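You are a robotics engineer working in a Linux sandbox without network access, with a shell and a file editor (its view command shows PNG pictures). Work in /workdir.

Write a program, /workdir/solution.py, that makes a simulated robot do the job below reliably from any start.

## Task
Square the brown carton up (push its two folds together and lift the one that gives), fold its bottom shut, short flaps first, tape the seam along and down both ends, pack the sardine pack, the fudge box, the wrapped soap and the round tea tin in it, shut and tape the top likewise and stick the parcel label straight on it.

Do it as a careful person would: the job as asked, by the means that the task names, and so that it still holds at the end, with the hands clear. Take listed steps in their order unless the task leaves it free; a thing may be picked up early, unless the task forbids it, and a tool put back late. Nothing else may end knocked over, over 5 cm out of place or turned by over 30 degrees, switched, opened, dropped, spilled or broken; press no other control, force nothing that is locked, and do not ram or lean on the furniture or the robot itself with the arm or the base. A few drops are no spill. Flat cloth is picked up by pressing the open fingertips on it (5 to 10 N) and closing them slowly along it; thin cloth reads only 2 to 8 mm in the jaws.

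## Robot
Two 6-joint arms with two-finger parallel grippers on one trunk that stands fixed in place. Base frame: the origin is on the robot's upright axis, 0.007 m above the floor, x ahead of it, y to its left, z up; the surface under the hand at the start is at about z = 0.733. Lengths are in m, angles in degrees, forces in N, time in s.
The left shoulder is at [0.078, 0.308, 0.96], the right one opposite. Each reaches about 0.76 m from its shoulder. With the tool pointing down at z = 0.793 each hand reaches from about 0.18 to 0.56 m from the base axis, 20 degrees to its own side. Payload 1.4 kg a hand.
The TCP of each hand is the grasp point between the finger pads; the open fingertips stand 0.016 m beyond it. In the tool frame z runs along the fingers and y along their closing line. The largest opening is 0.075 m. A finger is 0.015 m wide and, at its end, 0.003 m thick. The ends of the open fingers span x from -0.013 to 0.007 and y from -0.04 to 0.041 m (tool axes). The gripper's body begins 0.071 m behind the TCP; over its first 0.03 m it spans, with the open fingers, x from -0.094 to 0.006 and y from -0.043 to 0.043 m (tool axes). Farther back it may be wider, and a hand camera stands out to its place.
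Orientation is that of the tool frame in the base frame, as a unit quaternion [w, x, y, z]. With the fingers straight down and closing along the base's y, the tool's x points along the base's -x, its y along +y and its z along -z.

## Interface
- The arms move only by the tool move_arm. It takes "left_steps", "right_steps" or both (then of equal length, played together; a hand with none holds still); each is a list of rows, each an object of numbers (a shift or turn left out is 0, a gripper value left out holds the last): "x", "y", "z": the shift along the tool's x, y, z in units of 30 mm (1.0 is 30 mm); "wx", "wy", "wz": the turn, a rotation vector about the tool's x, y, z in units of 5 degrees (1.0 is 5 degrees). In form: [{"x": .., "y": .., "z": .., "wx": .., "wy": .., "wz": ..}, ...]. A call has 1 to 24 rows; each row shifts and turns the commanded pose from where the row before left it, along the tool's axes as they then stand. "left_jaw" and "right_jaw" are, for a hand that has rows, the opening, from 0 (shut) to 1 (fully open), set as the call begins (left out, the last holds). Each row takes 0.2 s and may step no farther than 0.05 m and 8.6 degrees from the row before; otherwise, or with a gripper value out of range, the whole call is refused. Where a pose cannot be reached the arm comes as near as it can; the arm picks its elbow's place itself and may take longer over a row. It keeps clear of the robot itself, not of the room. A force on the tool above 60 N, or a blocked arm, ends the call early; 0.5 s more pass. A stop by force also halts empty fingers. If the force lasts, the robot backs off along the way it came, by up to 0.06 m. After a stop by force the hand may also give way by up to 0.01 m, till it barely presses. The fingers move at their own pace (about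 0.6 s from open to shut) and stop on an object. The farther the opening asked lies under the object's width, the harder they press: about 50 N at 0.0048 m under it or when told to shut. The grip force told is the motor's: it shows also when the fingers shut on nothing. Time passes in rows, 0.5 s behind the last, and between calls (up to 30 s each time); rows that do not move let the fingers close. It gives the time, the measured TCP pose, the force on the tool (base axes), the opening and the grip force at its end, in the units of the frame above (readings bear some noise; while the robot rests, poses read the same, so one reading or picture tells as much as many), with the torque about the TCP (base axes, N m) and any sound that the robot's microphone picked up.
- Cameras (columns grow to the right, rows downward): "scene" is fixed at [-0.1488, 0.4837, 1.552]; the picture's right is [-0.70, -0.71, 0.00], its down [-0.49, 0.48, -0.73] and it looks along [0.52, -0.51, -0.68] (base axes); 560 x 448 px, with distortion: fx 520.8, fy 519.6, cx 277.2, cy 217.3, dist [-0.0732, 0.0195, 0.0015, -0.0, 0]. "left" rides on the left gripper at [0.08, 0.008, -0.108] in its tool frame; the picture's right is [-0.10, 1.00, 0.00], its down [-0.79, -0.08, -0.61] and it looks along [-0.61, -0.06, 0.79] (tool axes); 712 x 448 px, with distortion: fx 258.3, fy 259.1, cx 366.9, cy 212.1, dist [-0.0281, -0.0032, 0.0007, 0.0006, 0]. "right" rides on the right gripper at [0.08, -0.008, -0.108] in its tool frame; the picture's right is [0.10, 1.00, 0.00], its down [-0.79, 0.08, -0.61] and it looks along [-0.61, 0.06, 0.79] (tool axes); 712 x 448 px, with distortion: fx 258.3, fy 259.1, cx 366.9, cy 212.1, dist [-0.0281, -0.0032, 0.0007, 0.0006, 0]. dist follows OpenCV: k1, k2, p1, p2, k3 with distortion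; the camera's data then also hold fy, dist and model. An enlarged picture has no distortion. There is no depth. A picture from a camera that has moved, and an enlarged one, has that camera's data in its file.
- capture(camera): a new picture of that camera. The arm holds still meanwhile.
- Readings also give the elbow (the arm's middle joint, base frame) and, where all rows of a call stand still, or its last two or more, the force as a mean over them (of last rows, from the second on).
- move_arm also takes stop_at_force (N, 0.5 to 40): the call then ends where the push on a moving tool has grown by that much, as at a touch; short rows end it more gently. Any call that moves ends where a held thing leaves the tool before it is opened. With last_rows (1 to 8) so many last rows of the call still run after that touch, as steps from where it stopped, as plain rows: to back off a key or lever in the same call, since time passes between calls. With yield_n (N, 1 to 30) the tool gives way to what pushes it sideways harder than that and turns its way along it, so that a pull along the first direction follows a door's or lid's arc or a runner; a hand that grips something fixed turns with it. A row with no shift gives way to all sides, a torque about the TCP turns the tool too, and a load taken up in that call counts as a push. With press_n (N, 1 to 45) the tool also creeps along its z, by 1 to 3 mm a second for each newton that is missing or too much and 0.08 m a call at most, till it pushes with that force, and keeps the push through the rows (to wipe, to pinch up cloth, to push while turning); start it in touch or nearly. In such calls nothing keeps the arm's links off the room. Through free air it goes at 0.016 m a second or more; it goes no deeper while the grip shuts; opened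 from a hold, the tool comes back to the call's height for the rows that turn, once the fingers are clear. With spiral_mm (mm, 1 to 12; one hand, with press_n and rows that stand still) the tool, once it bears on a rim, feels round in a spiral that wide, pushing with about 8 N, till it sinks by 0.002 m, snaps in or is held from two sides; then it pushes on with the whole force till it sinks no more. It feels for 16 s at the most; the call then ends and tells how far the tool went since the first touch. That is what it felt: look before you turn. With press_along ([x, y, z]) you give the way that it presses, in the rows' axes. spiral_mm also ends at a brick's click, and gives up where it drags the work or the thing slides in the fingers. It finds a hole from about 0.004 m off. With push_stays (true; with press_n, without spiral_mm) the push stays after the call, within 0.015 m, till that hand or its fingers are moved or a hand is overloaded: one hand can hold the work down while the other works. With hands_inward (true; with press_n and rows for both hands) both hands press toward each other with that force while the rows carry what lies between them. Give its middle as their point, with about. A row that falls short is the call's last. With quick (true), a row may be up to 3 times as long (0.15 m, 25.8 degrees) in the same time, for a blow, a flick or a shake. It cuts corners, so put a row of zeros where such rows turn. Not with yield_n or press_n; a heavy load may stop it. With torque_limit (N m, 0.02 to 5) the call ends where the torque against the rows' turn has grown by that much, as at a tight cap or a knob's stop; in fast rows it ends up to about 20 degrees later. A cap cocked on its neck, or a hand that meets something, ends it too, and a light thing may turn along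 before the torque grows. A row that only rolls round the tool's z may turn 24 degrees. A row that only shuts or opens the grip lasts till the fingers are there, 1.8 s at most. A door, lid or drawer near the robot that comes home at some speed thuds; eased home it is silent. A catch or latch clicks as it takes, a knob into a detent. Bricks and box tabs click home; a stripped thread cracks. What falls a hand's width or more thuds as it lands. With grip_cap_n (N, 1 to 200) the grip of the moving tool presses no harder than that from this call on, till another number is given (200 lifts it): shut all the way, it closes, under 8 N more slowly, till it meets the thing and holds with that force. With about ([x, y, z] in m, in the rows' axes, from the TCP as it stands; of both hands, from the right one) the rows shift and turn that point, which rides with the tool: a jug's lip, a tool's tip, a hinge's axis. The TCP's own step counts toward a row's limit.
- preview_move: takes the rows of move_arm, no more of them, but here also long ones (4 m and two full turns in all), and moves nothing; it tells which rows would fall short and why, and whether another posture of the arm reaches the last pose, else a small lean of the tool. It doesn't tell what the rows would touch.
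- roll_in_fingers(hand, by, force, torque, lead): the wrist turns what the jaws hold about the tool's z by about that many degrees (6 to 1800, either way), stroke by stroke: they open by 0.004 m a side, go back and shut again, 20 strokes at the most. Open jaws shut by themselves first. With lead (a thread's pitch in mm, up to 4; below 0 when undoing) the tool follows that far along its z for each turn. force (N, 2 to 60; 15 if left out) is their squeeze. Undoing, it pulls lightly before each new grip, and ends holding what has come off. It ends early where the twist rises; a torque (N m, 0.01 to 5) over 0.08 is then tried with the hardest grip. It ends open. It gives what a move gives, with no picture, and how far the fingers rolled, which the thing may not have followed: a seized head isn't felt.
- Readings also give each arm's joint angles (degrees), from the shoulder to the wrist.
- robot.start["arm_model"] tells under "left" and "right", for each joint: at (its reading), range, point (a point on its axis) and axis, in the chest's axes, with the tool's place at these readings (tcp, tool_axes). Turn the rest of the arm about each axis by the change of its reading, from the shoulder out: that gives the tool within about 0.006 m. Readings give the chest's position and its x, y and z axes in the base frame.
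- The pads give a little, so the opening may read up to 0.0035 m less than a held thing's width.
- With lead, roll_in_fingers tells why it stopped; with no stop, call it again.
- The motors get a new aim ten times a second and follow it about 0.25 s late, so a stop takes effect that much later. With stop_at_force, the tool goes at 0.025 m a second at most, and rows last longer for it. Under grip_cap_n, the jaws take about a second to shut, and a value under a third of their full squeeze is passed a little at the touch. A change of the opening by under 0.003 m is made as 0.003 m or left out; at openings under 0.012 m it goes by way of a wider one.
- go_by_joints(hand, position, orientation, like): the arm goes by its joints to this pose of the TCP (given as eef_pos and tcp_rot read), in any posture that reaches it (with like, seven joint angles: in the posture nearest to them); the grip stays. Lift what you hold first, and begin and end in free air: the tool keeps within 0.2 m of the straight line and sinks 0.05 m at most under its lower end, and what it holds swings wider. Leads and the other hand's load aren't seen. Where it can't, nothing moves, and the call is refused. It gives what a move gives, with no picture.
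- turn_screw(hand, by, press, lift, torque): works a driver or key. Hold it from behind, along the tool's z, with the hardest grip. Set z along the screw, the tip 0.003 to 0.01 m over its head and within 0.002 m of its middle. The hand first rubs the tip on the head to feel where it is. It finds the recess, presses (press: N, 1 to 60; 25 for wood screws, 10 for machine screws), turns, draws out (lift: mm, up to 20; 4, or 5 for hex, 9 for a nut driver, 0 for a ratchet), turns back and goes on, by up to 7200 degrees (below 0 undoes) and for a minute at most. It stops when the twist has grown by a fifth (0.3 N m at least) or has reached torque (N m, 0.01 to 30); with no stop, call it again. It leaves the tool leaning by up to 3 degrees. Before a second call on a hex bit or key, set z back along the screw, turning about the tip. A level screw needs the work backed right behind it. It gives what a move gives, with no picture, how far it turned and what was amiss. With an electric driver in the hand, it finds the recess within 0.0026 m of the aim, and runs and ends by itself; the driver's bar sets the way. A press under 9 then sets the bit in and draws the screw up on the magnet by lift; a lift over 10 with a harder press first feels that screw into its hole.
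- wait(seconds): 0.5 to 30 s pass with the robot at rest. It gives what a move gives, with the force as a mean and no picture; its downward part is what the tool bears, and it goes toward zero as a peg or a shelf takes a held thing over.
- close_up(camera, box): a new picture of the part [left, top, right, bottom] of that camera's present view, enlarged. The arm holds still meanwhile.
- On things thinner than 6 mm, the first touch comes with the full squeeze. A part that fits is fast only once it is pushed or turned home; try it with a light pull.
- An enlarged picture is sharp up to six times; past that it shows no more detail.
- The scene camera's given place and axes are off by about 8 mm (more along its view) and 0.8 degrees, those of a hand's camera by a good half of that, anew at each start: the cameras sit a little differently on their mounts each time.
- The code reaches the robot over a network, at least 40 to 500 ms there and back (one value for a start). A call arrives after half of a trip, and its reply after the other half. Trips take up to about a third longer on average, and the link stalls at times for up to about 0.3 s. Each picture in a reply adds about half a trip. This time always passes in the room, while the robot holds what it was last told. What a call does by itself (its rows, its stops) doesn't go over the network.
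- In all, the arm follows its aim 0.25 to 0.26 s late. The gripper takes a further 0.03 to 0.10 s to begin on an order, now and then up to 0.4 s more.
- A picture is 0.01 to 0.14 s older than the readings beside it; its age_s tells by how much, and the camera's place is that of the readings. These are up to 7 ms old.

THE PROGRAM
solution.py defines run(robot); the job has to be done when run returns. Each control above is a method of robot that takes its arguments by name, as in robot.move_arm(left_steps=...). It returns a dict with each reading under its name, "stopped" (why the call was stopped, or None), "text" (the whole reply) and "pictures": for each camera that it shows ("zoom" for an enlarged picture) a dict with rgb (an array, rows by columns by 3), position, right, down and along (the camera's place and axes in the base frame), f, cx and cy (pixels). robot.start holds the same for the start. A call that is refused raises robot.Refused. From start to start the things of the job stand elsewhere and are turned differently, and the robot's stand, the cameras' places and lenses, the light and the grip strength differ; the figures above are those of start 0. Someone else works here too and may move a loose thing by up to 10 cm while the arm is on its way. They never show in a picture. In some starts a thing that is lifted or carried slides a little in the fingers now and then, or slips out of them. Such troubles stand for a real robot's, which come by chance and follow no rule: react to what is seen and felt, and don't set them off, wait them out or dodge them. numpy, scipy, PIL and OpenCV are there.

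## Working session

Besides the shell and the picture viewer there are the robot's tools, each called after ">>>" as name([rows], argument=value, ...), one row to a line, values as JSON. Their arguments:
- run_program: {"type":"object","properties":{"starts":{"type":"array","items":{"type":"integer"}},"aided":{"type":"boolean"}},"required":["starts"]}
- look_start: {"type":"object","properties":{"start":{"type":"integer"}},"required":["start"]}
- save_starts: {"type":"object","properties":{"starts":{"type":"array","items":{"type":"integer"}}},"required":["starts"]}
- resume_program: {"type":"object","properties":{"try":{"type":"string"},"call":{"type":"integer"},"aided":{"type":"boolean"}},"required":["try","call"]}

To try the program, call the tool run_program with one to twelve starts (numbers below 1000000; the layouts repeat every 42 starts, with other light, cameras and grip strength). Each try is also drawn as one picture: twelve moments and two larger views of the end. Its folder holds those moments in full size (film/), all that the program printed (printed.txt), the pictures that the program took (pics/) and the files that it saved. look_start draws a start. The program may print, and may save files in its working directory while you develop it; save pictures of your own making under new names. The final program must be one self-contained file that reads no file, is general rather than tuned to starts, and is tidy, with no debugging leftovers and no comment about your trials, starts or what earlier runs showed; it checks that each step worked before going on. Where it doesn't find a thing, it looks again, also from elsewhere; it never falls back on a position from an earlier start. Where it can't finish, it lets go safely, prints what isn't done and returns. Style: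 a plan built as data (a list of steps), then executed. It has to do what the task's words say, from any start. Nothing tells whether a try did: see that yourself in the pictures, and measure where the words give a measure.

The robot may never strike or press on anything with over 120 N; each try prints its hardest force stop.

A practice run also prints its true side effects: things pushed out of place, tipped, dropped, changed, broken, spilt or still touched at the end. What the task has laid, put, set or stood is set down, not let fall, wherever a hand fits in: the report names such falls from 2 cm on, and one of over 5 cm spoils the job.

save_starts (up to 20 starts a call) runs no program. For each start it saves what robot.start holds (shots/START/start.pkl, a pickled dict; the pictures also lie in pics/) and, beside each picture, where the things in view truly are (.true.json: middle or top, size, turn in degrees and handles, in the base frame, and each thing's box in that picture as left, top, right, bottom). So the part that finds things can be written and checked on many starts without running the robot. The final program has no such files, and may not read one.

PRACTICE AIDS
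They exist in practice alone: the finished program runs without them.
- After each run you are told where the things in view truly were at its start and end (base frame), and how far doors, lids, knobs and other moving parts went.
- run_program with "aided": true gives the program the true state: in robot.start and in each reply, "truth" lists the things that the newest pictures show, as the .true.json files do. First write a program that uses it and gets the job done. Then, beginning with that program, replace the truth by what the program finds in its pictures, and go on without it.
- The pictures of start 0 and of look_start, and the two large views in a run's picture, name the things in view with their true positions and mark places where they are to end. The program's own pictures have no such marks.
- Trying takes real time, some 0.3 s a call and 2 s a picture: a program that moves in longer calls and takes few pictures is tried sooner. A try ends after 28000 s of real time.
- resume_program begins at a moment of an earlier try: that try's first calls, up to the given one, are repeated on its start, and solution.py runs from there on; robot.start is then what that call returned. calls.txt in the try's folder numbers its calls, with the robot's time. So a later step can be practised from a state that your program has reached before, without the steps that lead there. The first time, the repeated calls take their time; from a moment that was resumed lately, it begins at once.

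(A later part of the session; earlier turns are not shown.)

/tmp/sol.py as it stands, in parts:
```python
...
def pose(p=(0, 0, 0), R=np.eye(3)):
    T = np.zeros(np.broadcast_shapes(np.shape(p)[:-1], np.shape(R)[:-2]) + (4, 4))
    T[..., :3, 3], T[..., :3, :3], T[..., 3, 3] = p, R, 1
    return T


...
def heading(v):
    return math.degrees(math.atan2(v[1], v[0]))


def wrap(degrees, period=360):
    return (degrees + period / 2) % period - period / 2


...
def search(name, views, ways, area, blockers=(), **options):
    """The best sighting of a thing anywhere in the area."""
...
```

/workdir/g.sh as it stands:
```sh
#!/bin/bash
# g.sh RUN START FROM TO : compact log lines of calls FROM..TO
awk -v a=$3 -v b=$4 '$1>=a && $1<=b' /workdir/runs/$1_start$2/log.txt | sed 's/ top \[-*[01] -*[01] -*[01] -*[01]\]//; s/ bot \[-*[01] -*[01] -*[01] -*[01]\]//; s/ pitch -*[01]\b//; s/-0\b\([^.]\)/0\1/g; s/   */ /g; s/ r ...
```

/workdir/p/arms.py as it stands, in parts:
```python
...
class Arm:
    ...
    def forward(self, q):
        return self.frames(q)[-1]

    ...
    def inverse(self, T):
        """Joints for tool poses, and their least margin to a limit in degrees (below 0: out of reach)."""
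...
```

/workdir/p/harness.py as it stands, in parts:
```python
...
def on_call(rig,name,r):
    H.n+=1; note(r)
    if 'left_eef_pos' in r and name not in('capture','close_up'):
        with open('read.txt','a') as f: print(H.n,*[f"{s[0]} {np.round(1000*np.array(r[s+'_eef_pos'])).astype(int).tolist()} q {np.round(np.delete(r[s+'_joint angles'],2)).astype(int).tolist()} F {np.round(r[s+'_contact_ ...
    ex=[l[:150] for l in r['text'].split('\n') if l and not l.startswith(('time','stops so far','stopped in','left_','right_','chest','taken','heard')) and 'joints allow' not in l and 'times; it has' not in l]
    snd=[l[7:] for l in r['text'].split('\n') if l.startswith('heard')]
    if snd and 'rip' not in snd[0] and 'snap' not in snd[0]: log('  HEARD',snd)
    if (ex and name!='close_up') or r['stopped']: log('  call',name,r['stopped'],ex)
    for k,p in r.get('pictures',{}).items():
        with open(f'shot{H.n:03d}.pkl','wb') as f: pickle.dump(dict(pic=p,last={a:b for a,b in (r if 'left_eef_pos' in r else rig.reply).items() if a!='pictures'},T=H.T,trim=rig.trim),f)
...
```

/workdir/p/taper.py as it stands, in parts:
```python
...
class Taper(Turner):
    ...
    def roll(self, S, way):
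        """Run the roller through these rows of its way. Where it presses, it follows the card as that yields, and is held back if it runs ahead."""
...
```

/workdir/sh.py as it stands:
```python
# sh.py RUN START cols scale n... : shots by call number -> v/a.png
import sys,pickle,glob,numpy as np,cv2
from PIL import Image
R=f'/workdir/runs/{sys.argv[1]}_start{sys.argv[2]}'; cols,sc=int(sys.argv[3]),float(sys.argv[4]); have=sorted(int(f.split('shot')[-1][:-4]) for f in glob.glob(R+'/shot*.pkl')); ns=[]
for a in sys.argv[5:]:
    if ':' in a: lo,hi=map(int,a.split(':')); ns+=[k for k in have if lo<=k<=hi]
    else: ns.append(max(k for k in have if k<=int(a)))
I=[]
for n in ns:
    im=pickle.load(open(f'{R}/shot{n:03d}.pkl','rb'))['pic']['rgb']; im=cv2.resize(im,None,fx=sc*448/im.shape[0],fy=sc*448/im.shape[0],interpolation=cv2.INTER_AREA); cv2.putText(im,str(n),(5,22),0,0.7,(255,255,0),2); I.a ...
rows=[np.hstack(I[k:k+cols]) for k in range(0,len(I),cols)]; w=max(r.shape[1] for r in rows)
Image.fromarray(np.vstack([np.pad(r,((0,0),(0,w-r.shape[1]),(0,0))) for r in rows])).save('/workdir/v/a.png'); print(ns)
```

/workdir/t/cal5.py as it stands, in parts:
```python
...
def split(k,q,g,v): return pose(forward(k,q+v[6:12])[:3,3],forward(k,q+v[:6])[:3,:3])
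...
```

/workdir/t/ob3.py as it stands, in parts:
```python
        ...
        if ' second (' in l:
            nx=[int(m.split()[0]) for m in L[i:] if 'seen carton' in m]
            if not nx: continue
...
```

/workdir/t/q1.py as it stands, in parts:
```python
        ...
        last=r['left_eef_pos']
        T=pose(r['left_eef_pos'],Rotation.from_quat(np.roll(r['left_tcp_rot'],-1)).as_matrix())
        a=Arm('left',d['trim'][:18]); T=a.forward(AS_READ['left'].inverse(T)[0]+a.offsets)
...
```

```bash
cd /workdir; W=170 ./g.sh 095 1 1060 1116; echo; W=170 ./g.sh 095 13 590 645
```

```text
1060 roll [-137 -68] [-131 -2 -65] [6 0 -1] rip
1061 roll [-137 -53] [-132 -3 -55] [6 1 1] rip
1062 roll [-137 -39] [-131 -3 -39] [6 1 1] snap, rip
1063 roll [-137 -24] [-131 -2 -24] [6 1 1] 
1064 roll [-137 -9] [-131 -2 -11] [6 1 1] rip
1064 rips 4 of 3
1065 roll [-137 -7] [-138 0 -5] [1 0 0] 
1067 roll [-136 4] [-129 -1 8] [0 0 0] 
1068 roll [-135 15] [-134 -1 18] [0 1 0] 
1069 roll [-122 15] [-115 0 13] [0 0 0] 
1070 roll [-109 15] [-101 0 15] [0 0 1] 
1072 roll [-109 13] [-105 1 10] [0 -1 -7] rip
1073 roll [-94 13] [-101 -1 10] [0 0 -6] rip
1075 roll [-79 13] [-83 0 10] [1 0 -6] 
1077 roll [-64 13] [-62 1 10] [0 0 -6] rip, rip
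1078 roll [-50 13] [-53 -2 10] [0 0 -5] 
1079 roll [-35 13] [-36 -1 10] [0 0 -5] rip
1080 roll [-20 13] [-21 -1 10] [0 0 -5] rip
1081 roll [-5 13] [-7 -2 10] [0 0 -5] 
1082 roll [10 13] [9 0 10] [0 0 -6] rip
1082 rips 7 of 7
1087 see 0.81/0.81 173 [409 -202 53] yaw 129 c 90 top [90 90 90 90] ERR [1 -2 0] 0.1
1087 second ((l 2.2))
1091 strain left:(159 28) 5
1094 see 0.75/0.75 173 [407 -199 52] yaw 129 c 90 top [90 90 90 90] ERR [-1 1 -1] 0.3
1095 roll [26 13] [28 -2 10] [0 1 -5] rip
1096 roll [43 13] [42 -2 10] [1 0 -6] rip
1097 roll [59 13] [60 -3 11] [1 1 -6] rip
1098 roll [76 13] [77 -1 12] [1 0 -6] 
1099 roll [92 13] [90 -2 11] [2 2 -4] rip
1100 roll [102 13] [100 -2 11] [1 2 -4] 
1102 roll [112 13] [110 -1 11] [2 3 -3] rip
1102 rips 5 of 5
1103 roll [112 13] [111 -2 12] [2 3 2] 
1104 roll [126 12] [127 2 9] [2 2 3] 
1105 roll [139 12] [141 -1 12] [2 2 2] 
1107 roll [139 -2] [139 -3 0] [1 1 1] 
1108 roll [139 -16] [137 -1 -16] [1 2 1] 
1110 roll [137 -16] [111 9 -15] [-5 0 1] rip
1112 roll [137 -29] [93 6 -32] [-8 -5 -4] ripsnap
1112 FAILED tape the tape gun's roller left its way (tape:168 lay_tape:131 roll:124)
1115 at failure TRUE [445 -223 53] yaw 142 c 90 top [90 90 90 90]

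590 roll [-50 13] [-52 -1 9] [1 0 -7] 
591 roll [-35 13] [-37 0 9] [1 -1 -7] rip
592 roll [-20 13] [-22 0 9] [1 -1 -7] rip
593 roll [-5 13] [-7 -1 10] [1 -1 -7] 
594 roll [10 13] [8 0 10] [1 -1 -7] rip
594 rips 6 of 7
595 roll [-5 13] [-1 0 8] [-1 0 -9] 
596 roll [-20 13] [-17 -1 8] [-1 0 -9] rip
597 roll [-35 13] [-34 -1 8] [-1 0 -10] rip
598 roll [-50 13] [-49 -1 8] [-1 0 -9] rip
599 roll [-64 13] [-64 -2 8] [-1 0 -9] 
600 roll [-79 13] [-79 -2 8] [-1 0 -9] rip
601 roll [-94 13] [-94 -1 8] [-1 0 -9] rip
602 roll [-109 13] [-108 -1 7] [-1 0 -9] rip
603 roll [-109 13] [-106 -1 8] [1 0 -9] 
604 roll [-94 13] [-98 -1 8] [1 0 -9] rip
606 roll [-79 13] [-82 -1 9] [1 0 -9] rip
607 roll [-64 13] [-62 0 9] [1 0 -9] rip
608 roll [-50 13] [-51 0 8] [1 0 -9] 
609 roll [-35 13] [-35 0 8] [1 -1 -9] rip
610 roll [-20 13] [-20 0 8] [1 0 -9] rip
611 roll [-5 13] [-4 0 9] [1 -1 -9] 
612 roll [10 13] [9 0 9] [1 0 -9] rip
612 again 12
617 see 0.83/0.83 211 [411 -201 136] yaw 128 c 90 ERR [-1 -2 1] 0
617 second ((l 2.4))
622 strain left:(193 37) 8
625 see 0.82/0.82 161 [411 -199 136] yaw 128 c 90 ERR [-2 0 1] 0
626 roll [26 13] [26 -2 10] [1 1 -6] rip
627 roll [43 13] [44 -1 10] [1 -1 -7] rip
628 roll [59 13] [61 1 11] [0 0 -6] rip
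629 roll [76 13] [77 0 11] [0 -1 -7] 
630 roll [92 13] [91 -1 11] [1 0 -6] rip
631 roll [102 13] [98 2 11] [0 0 -6] 
633 roll [112 13] [108 2 11] [0 0 -6] rip
633 rips 5 of 5
634 roll [112 13] [113 -1 11] [0 0 -1] 
635 roll [126 12] [128 -2 14] [-1 -1 -1] 
636 roll [139 12] [138 -1 12] [0 0 0] 
638 roll [139 -2] [141 -4 3] [-1 0 -2] 
639 roll [139 -16] [138 0 -14] [0 0 -1] 
641 lag [-11 62 -8] [6 -4 -3]
641 FAILED tape the right hand was held up (tape:168 lay_tape:131 roll:119 creep:185 move:180 play:167)
644 at failure TRUE [454 -236 135] yaw 139 c 90
```

```bash
cd /workdir; awk '$1>=1088 && $1<=1112' runs/095_start1/read.txt | cut -c1-150 | awk 'NR<=5||NR>=18'; echo; awk '$1>=618 && $1<=641' runs/095_start13/read.txt | cut -c1-150 | awk 'NR<=6||NR>=18'; grep -h "second" runs/092_start*/log.txt | awk '{print $NF}' | tr '\n' ' '; python3 sh.py 095 13 3 0.8 623:625
```

```text
1088 l [448 -118 885] q [36 45 80 9 44 -26] F [1 0 3] w 0.0 41 r [460 -254 1024] q [-11 -2 118 11 40 -14] F [1 -1 1] w 22.0 52
1089 l [449 -123 890] q [37 45 80 8 44 -25] F [-9 6 0] w 0.0 41 r [460 -254 1024] q [-11 -2 118 11 40 -14] F [1 -2 2] w 22.0 53
1090 l [448 -121 860] q [37 47 82 3 45 -25] F [2 -1 4] w 0.0 41 r [460 -254 1024] q [-11 -2 118 11 40 -14] F [1 -2 2] w 22.0 53
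1091 l [444 -118 850] q [37 48 83 4 45 -26] F [0 0 20] w 0.0 40 r [460 -254 1024] q [-11 -2 118 11 40 -14] F [1 -1 1] w 22.0 53
1095 l [444 -118 850] q [37 48 83 4 45 -26] F [0 0 20] w 0.0 41 r [435 -219 1033] q [-3 -11 124 9 48 -15] F [6 -2 5] w 22.0 53
1108 l [444 -118 850] q [37 48 83 4 45 -26] F [0 1 21] w 0.0 41 r [261 -5 981] q [80 -6 141 -15 144 -27] F [0 -1 0] w 22.0 52
1109 l [448 -120 850] q [37 48 83 2 45 -26] F [2 -2 18] w 0.0 41 r [267 -15 981] q [78 -7 142 -15 144 -28] F [-3 11 -5] w 22.0 53
1110 l [449 -121 850] q [37 48 83 2 46 -26] F [1 -2 18] w 0.0 41 r [272 -27 981] q [77 -9 143 -15 144 -27] F [-3 9 -4] w 22.0 53
1111 l [449 -121 850] q [37 48 83 2 46 -26] F [1 -1 18] w 0.0 41 r [278 -37 966] q [76 -8 146 -19 143 -30] F [-5 3 0] w 22.0 53
1112 l [449 -121 850] q [37 48 83 2 46 -26] F [2 -2 18] w 0.0 41 r [287 -36 962] q [73 -8 147 -20 139 -30] F [-6 5 0] w 22.0 53

618 l [437 -116 968] q [38 30 92 -2 53 -9] F [0 -1 4] w 0.0 42 r [464 -248 1104] q [-9 -6 106 20 44 -6] F [0 -2 0] w 21.9 55
619 l [437 -117 971] q [38 30 92 -2 53 -9] F [0 -1 0] w 0.0 43 r [464 -248 1104] q [-9 -6 106 20 44 -6] F [0 -1 1] w 21.9 55
620 l [441 -114 972] q [38 30 92 -3 53 -8] F [6 -4 2] w 0.0 43 r [464 -248 1104] q [-9 -6 106 20 44 -6] F [1 0 0] w 21.9 55
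621 l [443 -114 942] q [38 32 95 -9 54 -9] F [-1 1 4] w 0.0 43 r [464 -248 1104] q [-9 -6 106 20 44 -6] F [1 -1 0] w 21.9 55
622 l [438 -111 929] q [38 33 96 -8 54 -8] F [3 -2 22] w 0.0 42 r [464 -249 1104] q [-9 -6 106 20 44 -6] F [1 -2 0] w 21.9 55
626 l [438 -111 929] q [38 33 96 -8 54 -8] F [3 -3 22] w 0.0 42 r [439 -214 1115] q [-1 -14 111 19 53 -9] F [4 -3 5] w 21.9 55
638 l [438 -111 929] q [38 33 96 -8 54 -8] F [3 -1 22] w 0.0 42 r [273 -4 1091] q [78 -14 124 3 144 -26] F [-1 0 0] w 21.9 55
639 l [438 -111 929] q [38 33 96 -8 54 -8] F [3 -1 22] w 0.0 42 r [268 0 1069] q [79 -12 128 -1 145 -28] F [0 -1 1] w 21.9 55
640 l [438 -111 929] q [38 33 96 -8 54 -8] F [3 -1 23] w 0.0 42 r [278 -18 1064] q [78 -13 129 0 147 -31] F [-2 8 -3] w 21.9 55
641 l [438 -111 929] q [38 33 96 -8 54 -8] F [3 -1 22] w 0.0 42 r [288 -49 1064] q [74 -18 133 0 147 -32] F [-3 6 0] w 21.9 55
1.1)) 2.3)) 2)) 1.2)) 0.9)) 2)) 2.1)) 1.4)) 2.5)) 1.6)) 1)) [623, 624, 625]
```

View /workdir/v/a.png

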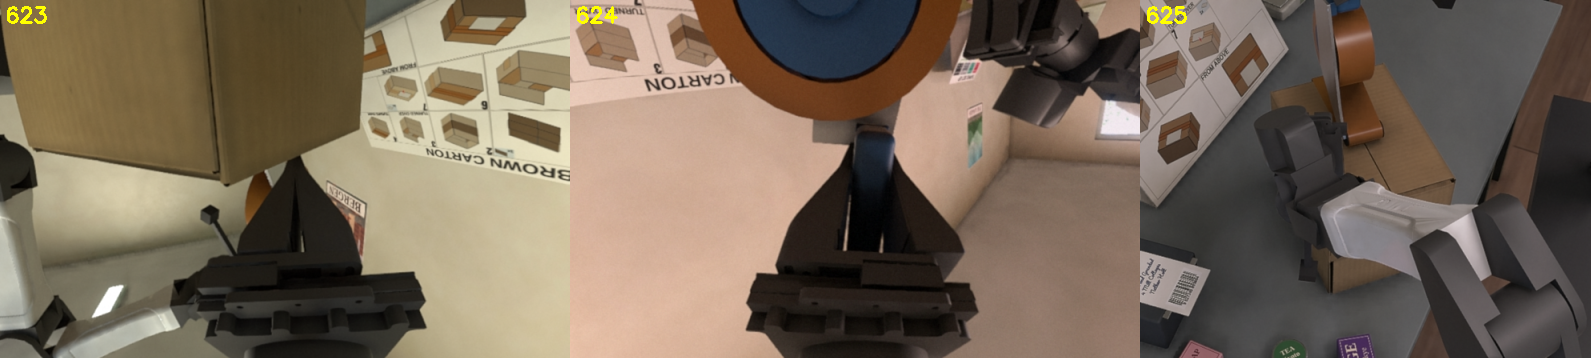

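```bash
cd /workdir; cat > t/wall.py <<'E'
import sys,glob,re
for N in sys.argv[1:]:
  for R in sorted(glob.glob(f'/workdir/runs/{N}*'),key=lambda r:int(r.split('start')[-1])):
    up=[];dn=[];tag=''
    def flush():
        global up,dn,tag
        if up or dn: print(R[14:].replace('start',''),n0,'up',' '.join(up[:5]),'| dn',' '.join(dn[:5]),tag)
        up=[];dn=[];tag=''
    for l in open(R+'/log.txt'):
        m=re.match(r'(\d+)\s+roll \[\s*(\S+)\s+(\S+)\] \[\s*(\S+)\s+(\S+)\s+(\S+)\] \[\s*(\S+)\s+(\S+)\s+(\S+)\](.*)',l)
        if m:
            n,a,z,x,y,zz,fx,fy,fz=[int(float(v)) for v in m.groups()[:9]]
            if a<-165 and (up or dn): flush()
            if not up and not dn: n0=n
            if a==-137 and z<-8: up.append(f'{x+137}/{fx}'+'*'*m[10].count('rip'))
            if a==137 and z<-8: dn.append(f'{137-x}/{-fx}'+'*'*m[10].count('rip'))
        elif 'FAILED tape' in l: tag='FAIL'; flush()
    flush()
E
python3 t/wall.py 092 095
```

```text
092_1 501 up 4/6 3/6 3/6* 4/6* 4/6* | dn 13/3* 11/6* 11/5* 10/6 9/5 
092_1 1077 up 2/6* 2/6 3/6* 3/6* 3/6* | dn 6/5* 5/6* 4/6* 5/5* 4/6* 
092_3 582 up 8/5 6/6* 6/6* 6/6* | dn  FAIL
092_3 639 up -5/7 -5/7 -4/7* -4/7* -4/7* | dn 20/8* FAIL
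092_3 747 up 29/5 | dn  FAIL
092_3 796 up 7/6 6/6* 6/6* 5/6* 11/5* | dn  FAIL
092_5 671 up 6/6 6/6* 6/6* 6/6* 6/6 | dn 7/5* 7/7* 7/7* 7/8 7/7 
092_5 1311 up 7/5* 7/5* 6/6* 6/6* 6/6* | dn 3/10* 3/9 3/8* 2/9* 2/9 
092_6 487 up 7/6 7/5* 7/5 7/5 8/6* | dn 10/6* 10/7* 9/6* 9/7 9/7 
092_6 1192 up 5/6* 5/6* 5/6* 5/6 5/6* | dn 9/7* 8/8* 8/7* 8/7* 8/7* 
092_9 463 up 9/5 8/5 8/5* 8/5* 8/5* | dn 5/6* 5/6* 5/6 4/6* 4/6 
092_9 1147 up 7/6* 7/6 7/6* 7/6 7/6* | dn 6/6* 5/6* 5/6 5/6* 5/6* 
092_12 481 up 8/6 8/6 7/6* 7/6 7/6* | dn 11/9* 9/7* 9/7* 10/7 9/6 
092_12 1119 up 9/5* 8/5* 8/5* 7/5* 8/5* | dn 9/8* 8/8* 8/8* 8/7* 8/7* 
095_1 491 up 5/6 5/6 5/6** 6/6 6/6* | dn 12/5* 14/5* 14/5* 13/6 12/5 
095_1 1060 up 6/6* 5/6* 6/6* 6/6 6/6* | dn 26/5* 44/8* FAIL
095_1 1224 up 3/6* 4/6 4/6* 4/6* 4/6* | dn 20/5* 40/8* FAIL
095_1 1394 up 3/6* 4/6* 4/6* 4/6 4/6* | dn 15/3* 15/4* 14/4* 14/4* 14/4* 
095_3 743 up 10/6 9/6 10/6* 10/7* 10/6* | dn 20/8* 35/12* 35/11* 35/6 FAIL
095_3 916 up 7/6 6/6 6/6* 6/6 6/6* | dn  FAIL
095_3 989 up 23/5 28/5* 28/5 27/5* 28/5 | dn  FAIL
095_3 1055 up 7/6 6/7* 6/7* 6/7 7/7* | dn 39/8* FAIL
095_4 470 up 6/6 5/7* 5/6* 5/6 5/7* | dn 10/8* 10/8* 10/9 10/7* 9/8 FAIL
095_4 1215 up 6/7* 6/6 6/6* 6/6 6/6* | dn 8/7* 8/5* 7/5* 7/5* 6/5* 
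095_10 800 up 5/6 4/6* 4/6* 5/6 4/6* | dn 10/8* 11/7* 10/9 10/8* 10/8 FAIL
095_11 475 up 4/7 4/6 4/6** 4/6 5/6* | dn 33/6* FAIL
095_11 604 up 47/4 | dn  FAIL
095_11 664 up 5/7 5/7 6/7** 6/7 6/7* | dn 11/9* 13/9* 13/7* 12/8 12/8 
095_11 1442 up 4/7* 4/7 4/7* 4/7 4/7* | dn  FAIL
095_11 1567 up 3/7** 3/6* 2/6* 2/7 3/6* | dn 21/7* 38/10* FAIL
095_11 1735 up 6/6* 5/6* 5/6* 6/6 6/6* | dn 22/8* 41/9* FAIL
095_13 573 up 7/7 7/7 6/7* 6/7* 7/7* | dn  FAIL
095_13 800 up 6/6 5/6 5/6** 6/7 6/7* | dn 43/8* FAIL
095_13 1011 up 5/6 4/6 4/6* 4/6* 5/6 | dn 44/9 FAIL
095_13 1251 up 5/7 5/6 5/6* 5/6 4/6* | dn 38/9* FAIL
095_14 498 up 5/6 5/6* 5/6* 5/6* 8/6 | dn 9/7* 9/7* 8/6 8/6* 8/6 FAIL
095_14 1220 up 5/6 5/6 5/6* 4/6* 5/6* | dn 6/8* 6/8* 5/7 5/7* 5/6* 
095_16 528 up 8/6 6/6 8/6* 8/6* 9/6* | dn 9/6* 9/5* 8/5* 8/5 7/5 
095_16 1224 up 7/6* 6/6 6/6* 6/6 6/6* | dn 9/6* 9/6* 9/6 8/6** 8/5* 
095_17 484 up 4/7 4/6* 4/6* 3/6 3/6* | dn 13/8* 13/8* 13/8* 13/9 13/8 
095_19 508 up 5/6 5/6* 5/6* 5/6 6/6* | dn 12/8* 14/8* 14/10* 14/10 13/11 
095_19 1160 up 8/7** 8/6** 8/6* 9/6 8/6* | dn 13/9* 13/10* 13/10 12/10* 12/10** FAIL
095_19 1331 up 9/6* 9/6* 9/6* 9/6 9/6* | dn  FAIL
095_19 1430 up 9/6* 9/6* 9/6* 9/6 10/6* | dn 11/8* 11/9* 11/9* 10/9* 10/9* 
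```

```bash
cd /workdir; W=170 ./g.sh 095 11 540 608; awk '$1>=590 && $1<=604' runs/095_start11/read.txt | cut -c1-150; python3 sh.py 095 11 3 0.75 593:607
```

```text
540 roll [139 12] [140 1 14] [-1 -2 -2] 
542 roll [139 -2] [139 -1 -1] [-1 -1 -1] 
543 roll [139 -16] [138 1 -14] [-1 -2 -1] 
545 roll [137 -16] [104 10 -12] [-6 -3 -3] rip
545 FAILED tape the tape gun's roller left its way (tape:168 lay_tape:131 roll:124)
548 at failure TRUE [450 -205 136] yaw 132 c 90
560 see 0.68/0.68 311 [453 -210 136] yaw 132 c 91 top [2 0 1 2] ERR [4 -5 0] -0.7 [1 1 -1 1 2 0 0 0 0]
566 see 0.68/0.68 312 [454 -210 135] yaw 132 c 91 top [2 0 1 2] ERR [4 -5 -1] -0.7
566 STEP 8 set_for_taping | sim 928 wall 1229 cpu 83
572 see 0.70/0.70 317 [454 -210 134] yaw 132 c 91 top [2 0 1 2] bot [90 106 89 90] ERR [4 -5 -2] -0.7 [1 1 -1 1 1 0 16 -1 0]
572 tape ((r 0.8) (l 0.3) (l 1.5))
580 held tape gun 0.543 170 [2 -1 -1] [0 0 0] (ERR [2 -5 -2] roller [2 -8 -2])
583 see 0.73/0.73 210 [454 -210 137] yaw 132 c 91 top [2 0 1 1] bot [90 105 89 90] ERR [4 -5 1] -0.8 [1 1 -1 1 1 0 14 -1 0]
583 tape ((r 0.9) (l 0.3) (l 1.4))
590 held tape gun 0.537 170 [-1 0 1] [0 0 0] (ERR [3 -4 -3] roller [4 -5 -5])
592 strain left:(176 30) 8
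593 strain left:(166 29) 1
596 see 0.73/0.73 161 [462 -221 136] yaw 132 c 91 top [2 0 1 1] bot [90 88 90 89] ERR [4 -3 0] -0.8 [1 1 -1 1 0 0 -2 0 -1]
598 roll [-176 -40] [-174 -1 -36] [0 0 -1] 
600 roll [-164 -49] [-168 -3 -50] [0 1 0] 
601 roll [-153 -58] [-151 -1 -56] [0 0 0] 
602 roll [-141 -68] [-140 -1 -67] [0 0 1] 
604 roll [-137 -68] [-90 2 -46] [4 -2 -1] 
604 FAILED tape the tape gun's roller left its way (tape:159 lay_tape:131 roll:124)
607 at failure TRUE [425 -184 136] yaw 133 c 90
591 l [395 -156 972] q [54 35 71 28 93 5] F [8 -10 2] w 75.0 0 r [633 -386 1067] q [-23 48 42 38 26 -21] F [-4 0 -5] w 21.8 57
592 l [387 -155 933] q [54 36 78 22 92 5] F [-2 1 28] w 74.8 0 r [633 -386 1067] q [-23 48 42 38 26 -21] F [-4 1 -5] w 21.8 56
593 l [401 -170 936] q [54 37 76 18 93 5] F [-2 1 19] w 75.0 0 r [633 -386 1067] q [-23 48 42 38 26 -21] F [-5 1 -5] w 21.8 57
597 l [406 -175 939] q [54 38 76 16 93 5] F [-2 2 18] w 75.0 0 r [633 -389 1067] q [-23 48 42 38 25 -24] F [8 -4 0] w 21.8 56
598 l [406 -175 939] q [54 38 76 16 93 5] F [-2 2 19] w 75.0 0 r [633 -388 1062] q [-23 48 43 38 25 -23] F [0 -2 0] w 21.8 57
599 l [406 -175 939] q [54 38 76 16 93 5] F [-2 2 19] w 75.0 0 r [626 -380 1039] q [-22 45 54 32 25 -22] F [14 -10 0] w 21.8 57
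600 l [406 -175 939] q [54 38 76 16 93 5] F [-2 0 19] w 75.0 0 r [628 -380 1049] q [-22 44 54 31 26 -23] F [4 -3 -7] w 21.8 56
601 l [406 -175 939] q [54 38 76 16 93 5] F [-2 2 19] w 75.0 0 r [618 -370 1041] q [-22 40 61 27 26 -22] F [11 -7 -1] w 21.8 56
602 l [406 -175 939] q [54 38 76 15 93 5] F [-2 2 20] w 75.0 0 r [612 -362 1030] q [-21 38 68 22 27 -21] F [12 -8 -2] w 21.8 57
603 l [406 -176 939] q [54 38 76 15 93 5] F [-1 2 18] w 75.0 0 r [597 -341 1027] q [-20 35 73 21 25 -17] F [14 -9 -3] w 21.8 57
604 l [406 -176 939] q [54 38 76 15 93 5] F [-2 2 19] w 75.0 0 r [577 -333 1049] q [-20 27 81 16 26 -17] F [12 -7 -1] w 21.8 57
[594, 595, 596, 605, 606, 607]
```

View /workdir/v/a.png

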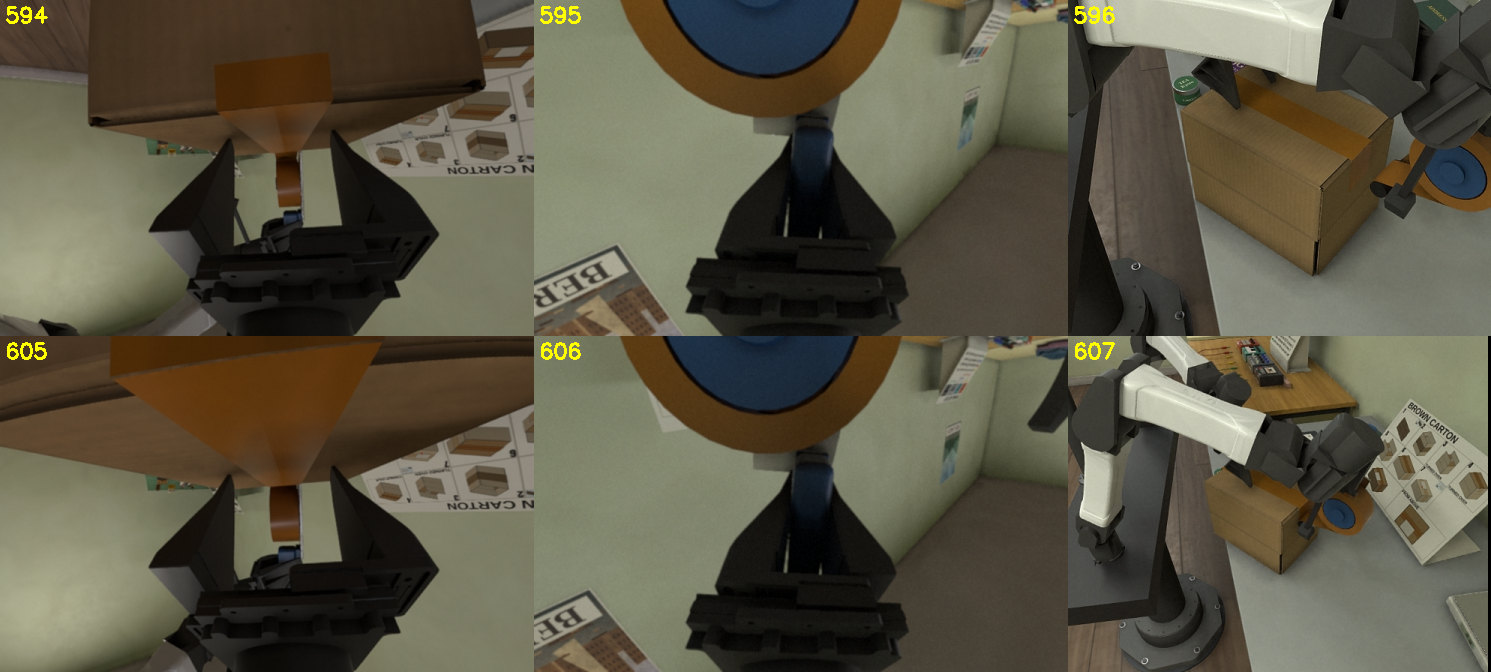

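```bash
cd /workdir/t; cat > wall2.py <<'E'
from common import *
import re,os
for N in sys.argv[1:]:
  for R in sorted(glob.glob(f'/workdir/runs/{N}*'),key=lambda r:int(r.split('start')[-1])):
    seq=[];last=None;cur=None;yaw=128
    for l in open(R+'/log.txt'):
        if 'seen carton' in l: last=int(l.split()[0]); yaw=int(re.search(r'yaw (\S+)',l)[1])
        m=re.match(r'(\d+)\s+roll \[\s*(\S+)\s+(\S+)\] \[\s*(\S+)\s+(\S+)\s+(\S+)\] \[\s*(\S+)\s+(\S+)\s+(\S+)\](.*)',l)
        if m:
            n,a,z,x,y,zz,fx,fy,fz=[int(float(v)) for v in m.groups()[:9]]
            if abs(a)==137 and z<-8:
                if not seq or seq[-1][0]!=last: seq.append((last,a,[],yaw))
                seq[-1][2].append(137-abs(x))
    for last,a,v,yaw in seq:
        d=pickle.load(open(f'{R}/shot{last:03d}.pkl','rb')); r=d['last']
        T=pose(r['left_eef_pos'],Rotation.from_quat(np.roll(r['left_tcp_rot'],-1)).as_matrix()); arm=Arm('left',d['trim'][:18]); T=arm.forward(AS_READ['left'].inverse(T)[0]+arm.offsets)
        yaw=wrap(yaw-128,180)+128
        print(R[14:].replace('start',''),last,'up' if a<0 else 'dn','down in tool',(-T[2,:3]).round(2),'head',round(wrap(heading(T[:3,2])-yaw)),v[:4],'SLID' if max(v)>18 else '')
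E
python3 wall2.py 088 089 090 091 092 095 | sort -k3,3 -s
```

```text
089_4 497 dn down in tool [0.9  0.11 0.42] head 155 [8, 7, 6, 6] 
090_5 580 dn down in tool [0.78 0.29 0.55] head 161 [7, 5, 5, 5] 
090_7 618 dn down in tool [-0.3   0.81  0.5 ] head 139 [11, 10, 9, 9] 
090_7 1375 dn down in tool [0.28 0.82 0.49] head 140 [9, 9, 8, 8] 
090_8 647 dn down in tool [0.55 0.75 0.36] head 134 [8, 7, 7, 7] 
090_8 1222 dn down in tool [-0.01  0.86  0.5 ] head 142 [6, 6, 5, 6] 
090_10 576 dn down in tool [0.63 0.65 0.42] head 150 [8, 7, 7, 7] 
091_9 548 dn down in tool [0.28 0.82 0.5 ] head 140 [3, 3, 3, 2] 
091_11 535 dn down in tool [-0.33  0.81  0.49] head 137 [18, 16, 17, 16] 
092_1 536 dn down in tool [0.27 0.82 0.5 ] head 139 [13, 11, 11, 10] 
092_1 1110 dn down in tool [0.56 0.75 0.36] head 136 [6, 5, 4, 5] 
092_3 675 dn down in tool [0.75 0.44 0.5 ] head 140 [20] SLID
092_5 706 dn down in tool [0.78 0.29 0.56] head 160 [7, 7, 7, 7] 
092_5 1345 dn down in tool [0.79 0.28 0.55] head 160 [3, 3, 3, 2] 
092_6 532 dn down in tool [-0.02  0.87  0.5 ] head 140 [10, 10, 9, 9] 
092_6 1245 dn down in tool [0.27 0.89 0.36] head 136 [9, 8, 8, 8] 
092_9 496 dn down in tool [-0.03  0.86  0.5 ] head 140 [5, 5, 5, 4] 
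092_9 1203 dn down in tool [0.29 0.82 0.49] head 140 [6, 5, 5, 5] 
092_12 533 dn down in tool [-0.3   0.81  0.5 ] head 141 [11, 9, 9, 10] 
092_12 1155 dn down in tool [0.29 0.82 0.5 ] head 140 [9, 8, 8, 8] 
095_1 526 dn down in tool [ 0.93 -0.09  0.36] head 133 [12, 14, 14, 13] 
095_1 1094 dn down in tool [0.85 0.17 0.5 ] head 140 [26, 44] SLID
095_1 1260 dn down in tool [0.85 0.17 0.5 ] head 142 [20, 40] SLID
095_1 1452 dn down in tool [0.91 0.22 0.36] head 134 [15, 15, 14, 14] 
095_3 776 dn down in tool [ 0.86 -0.13  0.49] head 137 [20, 35, 35, 35] SLID
095_3 1116 dn down in tool [0.9  0.1  0.42] head 153 [39] SLID
095_4 524 dn down in tool [0.9  0.1  0.41] head 155 [10, 10, 10, 10] 
095_4 1251 dn down in tool [ 0.97 -0.08  0.21] head 126 [8, 8, 7, 7] 
095_10 851 dn down in tool [ 0.93 -0.1   0.36] head 131 [10, 11, 10, 10] 
095_11 527 dn down in tool [0.91 0.09 0.41] head 154 [33] SLID
095_11 724 dn down in tool [ 0.93 -0.12  0.35] head 130 [11, 13, 13, 12] 
095_11 1604 dn down in tool [0.91 0.1  0.4 ] head 153 [21, 38] SLID
095_11 1770 dn down in tool [0.91 0.1  0.4 ] head 149 [22, 41] SLID
095_13 835 dn down in tool [0.9  0.1  0.42] head 153 [43] SLID
095_13 1074 dn down in tool [0.9  0.1  0.43] head 154 [44] SLID
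095_13 1318 dn down in tool [0.9  0.1  0.42] head 153 [38] SLID
095_14 533 dn down in tool [0.9  0.11 0.43] head 154 [9, 9, 8, 8] 
095_14 1254 dn down in tool [ 0.93 -0.1   0.36] head 131 [6, 6, 5, 5] 
095_16 564 dn down in tool [ 0.93 -0.11  0.36] head 133 [9, 9, 8, 8] 
095_16 1258 dn down in tool [0.91 0.1  0.4 ] head 153 [9, 9, 9, 8] 
095_17 538 dn down in tool [0.9  0.1  0.43] head 154 [13, 13, 13, 13] 
095_19 542 dn down in tool [ 0.93 -0.11  0.35] head 133 [12, 14, 14, 14] 
095_19 1216 dn down in tool [0.85 0.17 0.5 ] head 142 [13, 13, 13, 12] 
095_19 1468 dn down in tool [0.86 0.17 0.49] head 142 [11, 11, 11, 10] 
089_4 455 up down in tool [0.64 0.   0.77] head 180 [6, 5, 6, 6] 
090_5 541 up down in tool [0.62 0.   0.78] head 179 [6, 5, 5, 5] 
090_7 556 up down in tool [0.64 0.   0.77] head 179 [6, 5, 5, 6] 
090_7 1335 up down in tool [0.47 0.   0.88] head 179 [4, 4, 3, 4] 
090_8 587 up down in tool [0.63 0.   0.78] head 180 [4, 4, 4, 4] 
090_8 1181 up down in tool [ 0.49 -0.    0.87] head 180 [5, 4, 4, 4] 
090_10 535 up down in tool [0.64 0.   0.77] head -180 [6, 6, 6, 5] 
091_9 508 up down in tool [0.65 0.   0.76] head 179 [8, 7, 7, 7] 
091_11 468 up down in tool [0.64 0.01 0.77] head 179 [5, 4, 4, 5] 
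092_1 494 up down in tool [ 0.63 -0.    0.77] head -179 [4, 3, 3, 4] 
092_1 1068 up down in tool [0.48 0.   0.88] head 180 [2, 2, 3, 3] 
092_3 573 up down in tool [0.64 0.01 0.77] head 179 [8, 6, 6, 6] 
092_3 632 up down in tool [0.6 0.  0.8] head 179 [-5, -5, -4, -4] 
092_3 738 up down in tool [0.69 0.   0.72] head 180 [29] SLID
092_3 790 up down in tool [0.62 0.   0.78] head 180 [7, 6, 6, 5] 
092_5 663 up down in tool [0.68 0.   0.73] head 179 [6, 6, 6, 6] 
092_5 1302 up down in tool [0.63 0.   0.78] head -180 [7, 7, 6, 6] 
092_6 480 up down in tool [0.62 0.   0.78] head 179 [7, 7, 7, 7] 
092_6 1186 up down in tool [ 0.49 -0.    0.87] head 180 [5, 5, 5, 5] 
092_9 457 up down in tool [0.63 0.   0.78] head 179 [9, 8, 8, 8] 
092_9 1138 up down in tool [0.47 0.   0.88] head 180 [7, 7, 7, 7] 
092_12 474 up down in tool [0.64 0.   0.77] head 179 [8, 8, 7, 7] 
092_12 1112 up down in tool [0.49 0.01 0.87] head 179 [9, 8, 8, 7] 
095_1 485 up down in tool [0.63 0.01 0.78] head 180 [5, 5, 5, 6] 
095_1 1053 up down in tool [0.48 0.   0.88] head 179 [6, 5, 6, 6] 
095_1 1216 up down in tool [0.47 0.   0.88] head -180 [3, 4, 4, 4] 
095_1 1386 up down in tool [0.48 0.01 0.88] head 179 [3, 4, 4, 4] 
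095_3 734 up down in tool [0.64 0.   0.77] head 180 [10, 9, 10, 10] 
095_3 908 up down in tool [0.63 0.   0.78] head 179 [7, 6, 6, 6] 
095_3 982 up down in tool [0.71 0.   0.7 ] head 180 [23, 28, 28, 27] SLID
095_3 1047 up down in tool [0.63 0.   0.77] head 179 [7, 6, 6, 6] 
095_4 464 up down in tool [0.64 0.01 0.77] head 179 [6, 5, 5, 5] 
095_4 1208 up down in tool [0.55 0.01 0.83] head 179 [6, 6, 6, 6] 
095_10 793 up down in tool [ 0.64 -0.    0.77] head 179 [5, 4, 4, 5] 
095_11 468 up down in tool [0.62 0.01 0.78] head 179 [4, 4, 4, 4] 
095_11 596 up down in tool [0.72 0.01 0.69] head 179 [47] SLID
095_11 655 up down in tool [0.63 0.01 0.78] head 179 [5, 5, 6, 6] 
095_11 1436 up down in tool [0.55 0.01 0.83] head 179 [4, 4, 4, 4] 
095_11 1559 up down in tool [0.57 0.01 0.82] head 179 [3, 3, 2, 2] 
095_11 1727 up down in tool [0.57 0.01 0.82] head 179 [6, 5, 5, 6] 
095_13 566 up down in tool [ 0.63 -0.    0.78] head -180 [7, 7, 6, 6] 
095_13 793 up down in tool [ 0.63 -0.    0.77] head -180 [6, 5, 5, 6] 
095_13 1002 up down in tool [ 0.64 -0.    0.77] head -179 [5, 4, 4, 4] 
095_13 1242 up down in tool [ 0.64 -0.    0.77] head -180 [5, 5, 5, 5] 
095_14 492 up down in tool [ 0.64 -0.    0.77] head 180 [5, 5, 5, 5] 
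095_14 1211 up down in tool [ 0.56 -0.    0.83] head -180 [5, 5, 5, 4] 
095_16 520 up down in tool [0.64 0.01 0.77] head 179 [8, 6, 8, 8] 
095_16 1217 up down in tool [0.56 0.02 0.83] head 178 [7, 6, 6, 6] 
095_17 476 up down in tool [0.62 0.01 0.79] head 179 [4, 4, 4, 3] 
095_19 501 up down in tool [0.62 0.   0.78] head 179 [5, 5, 5, 5] 
095_19 1152 up down in tool [0.56 0.01 0.83] head 179 [8, 8, 8, 9] 
095_19 1325 up down in tool [0.52 0.   0.85] head 180 [9, 9, 9, 9] 
095_19 1424 up down in tool [0.51 0.   0.86] head -180 [9, 9, 9, 9] 
```

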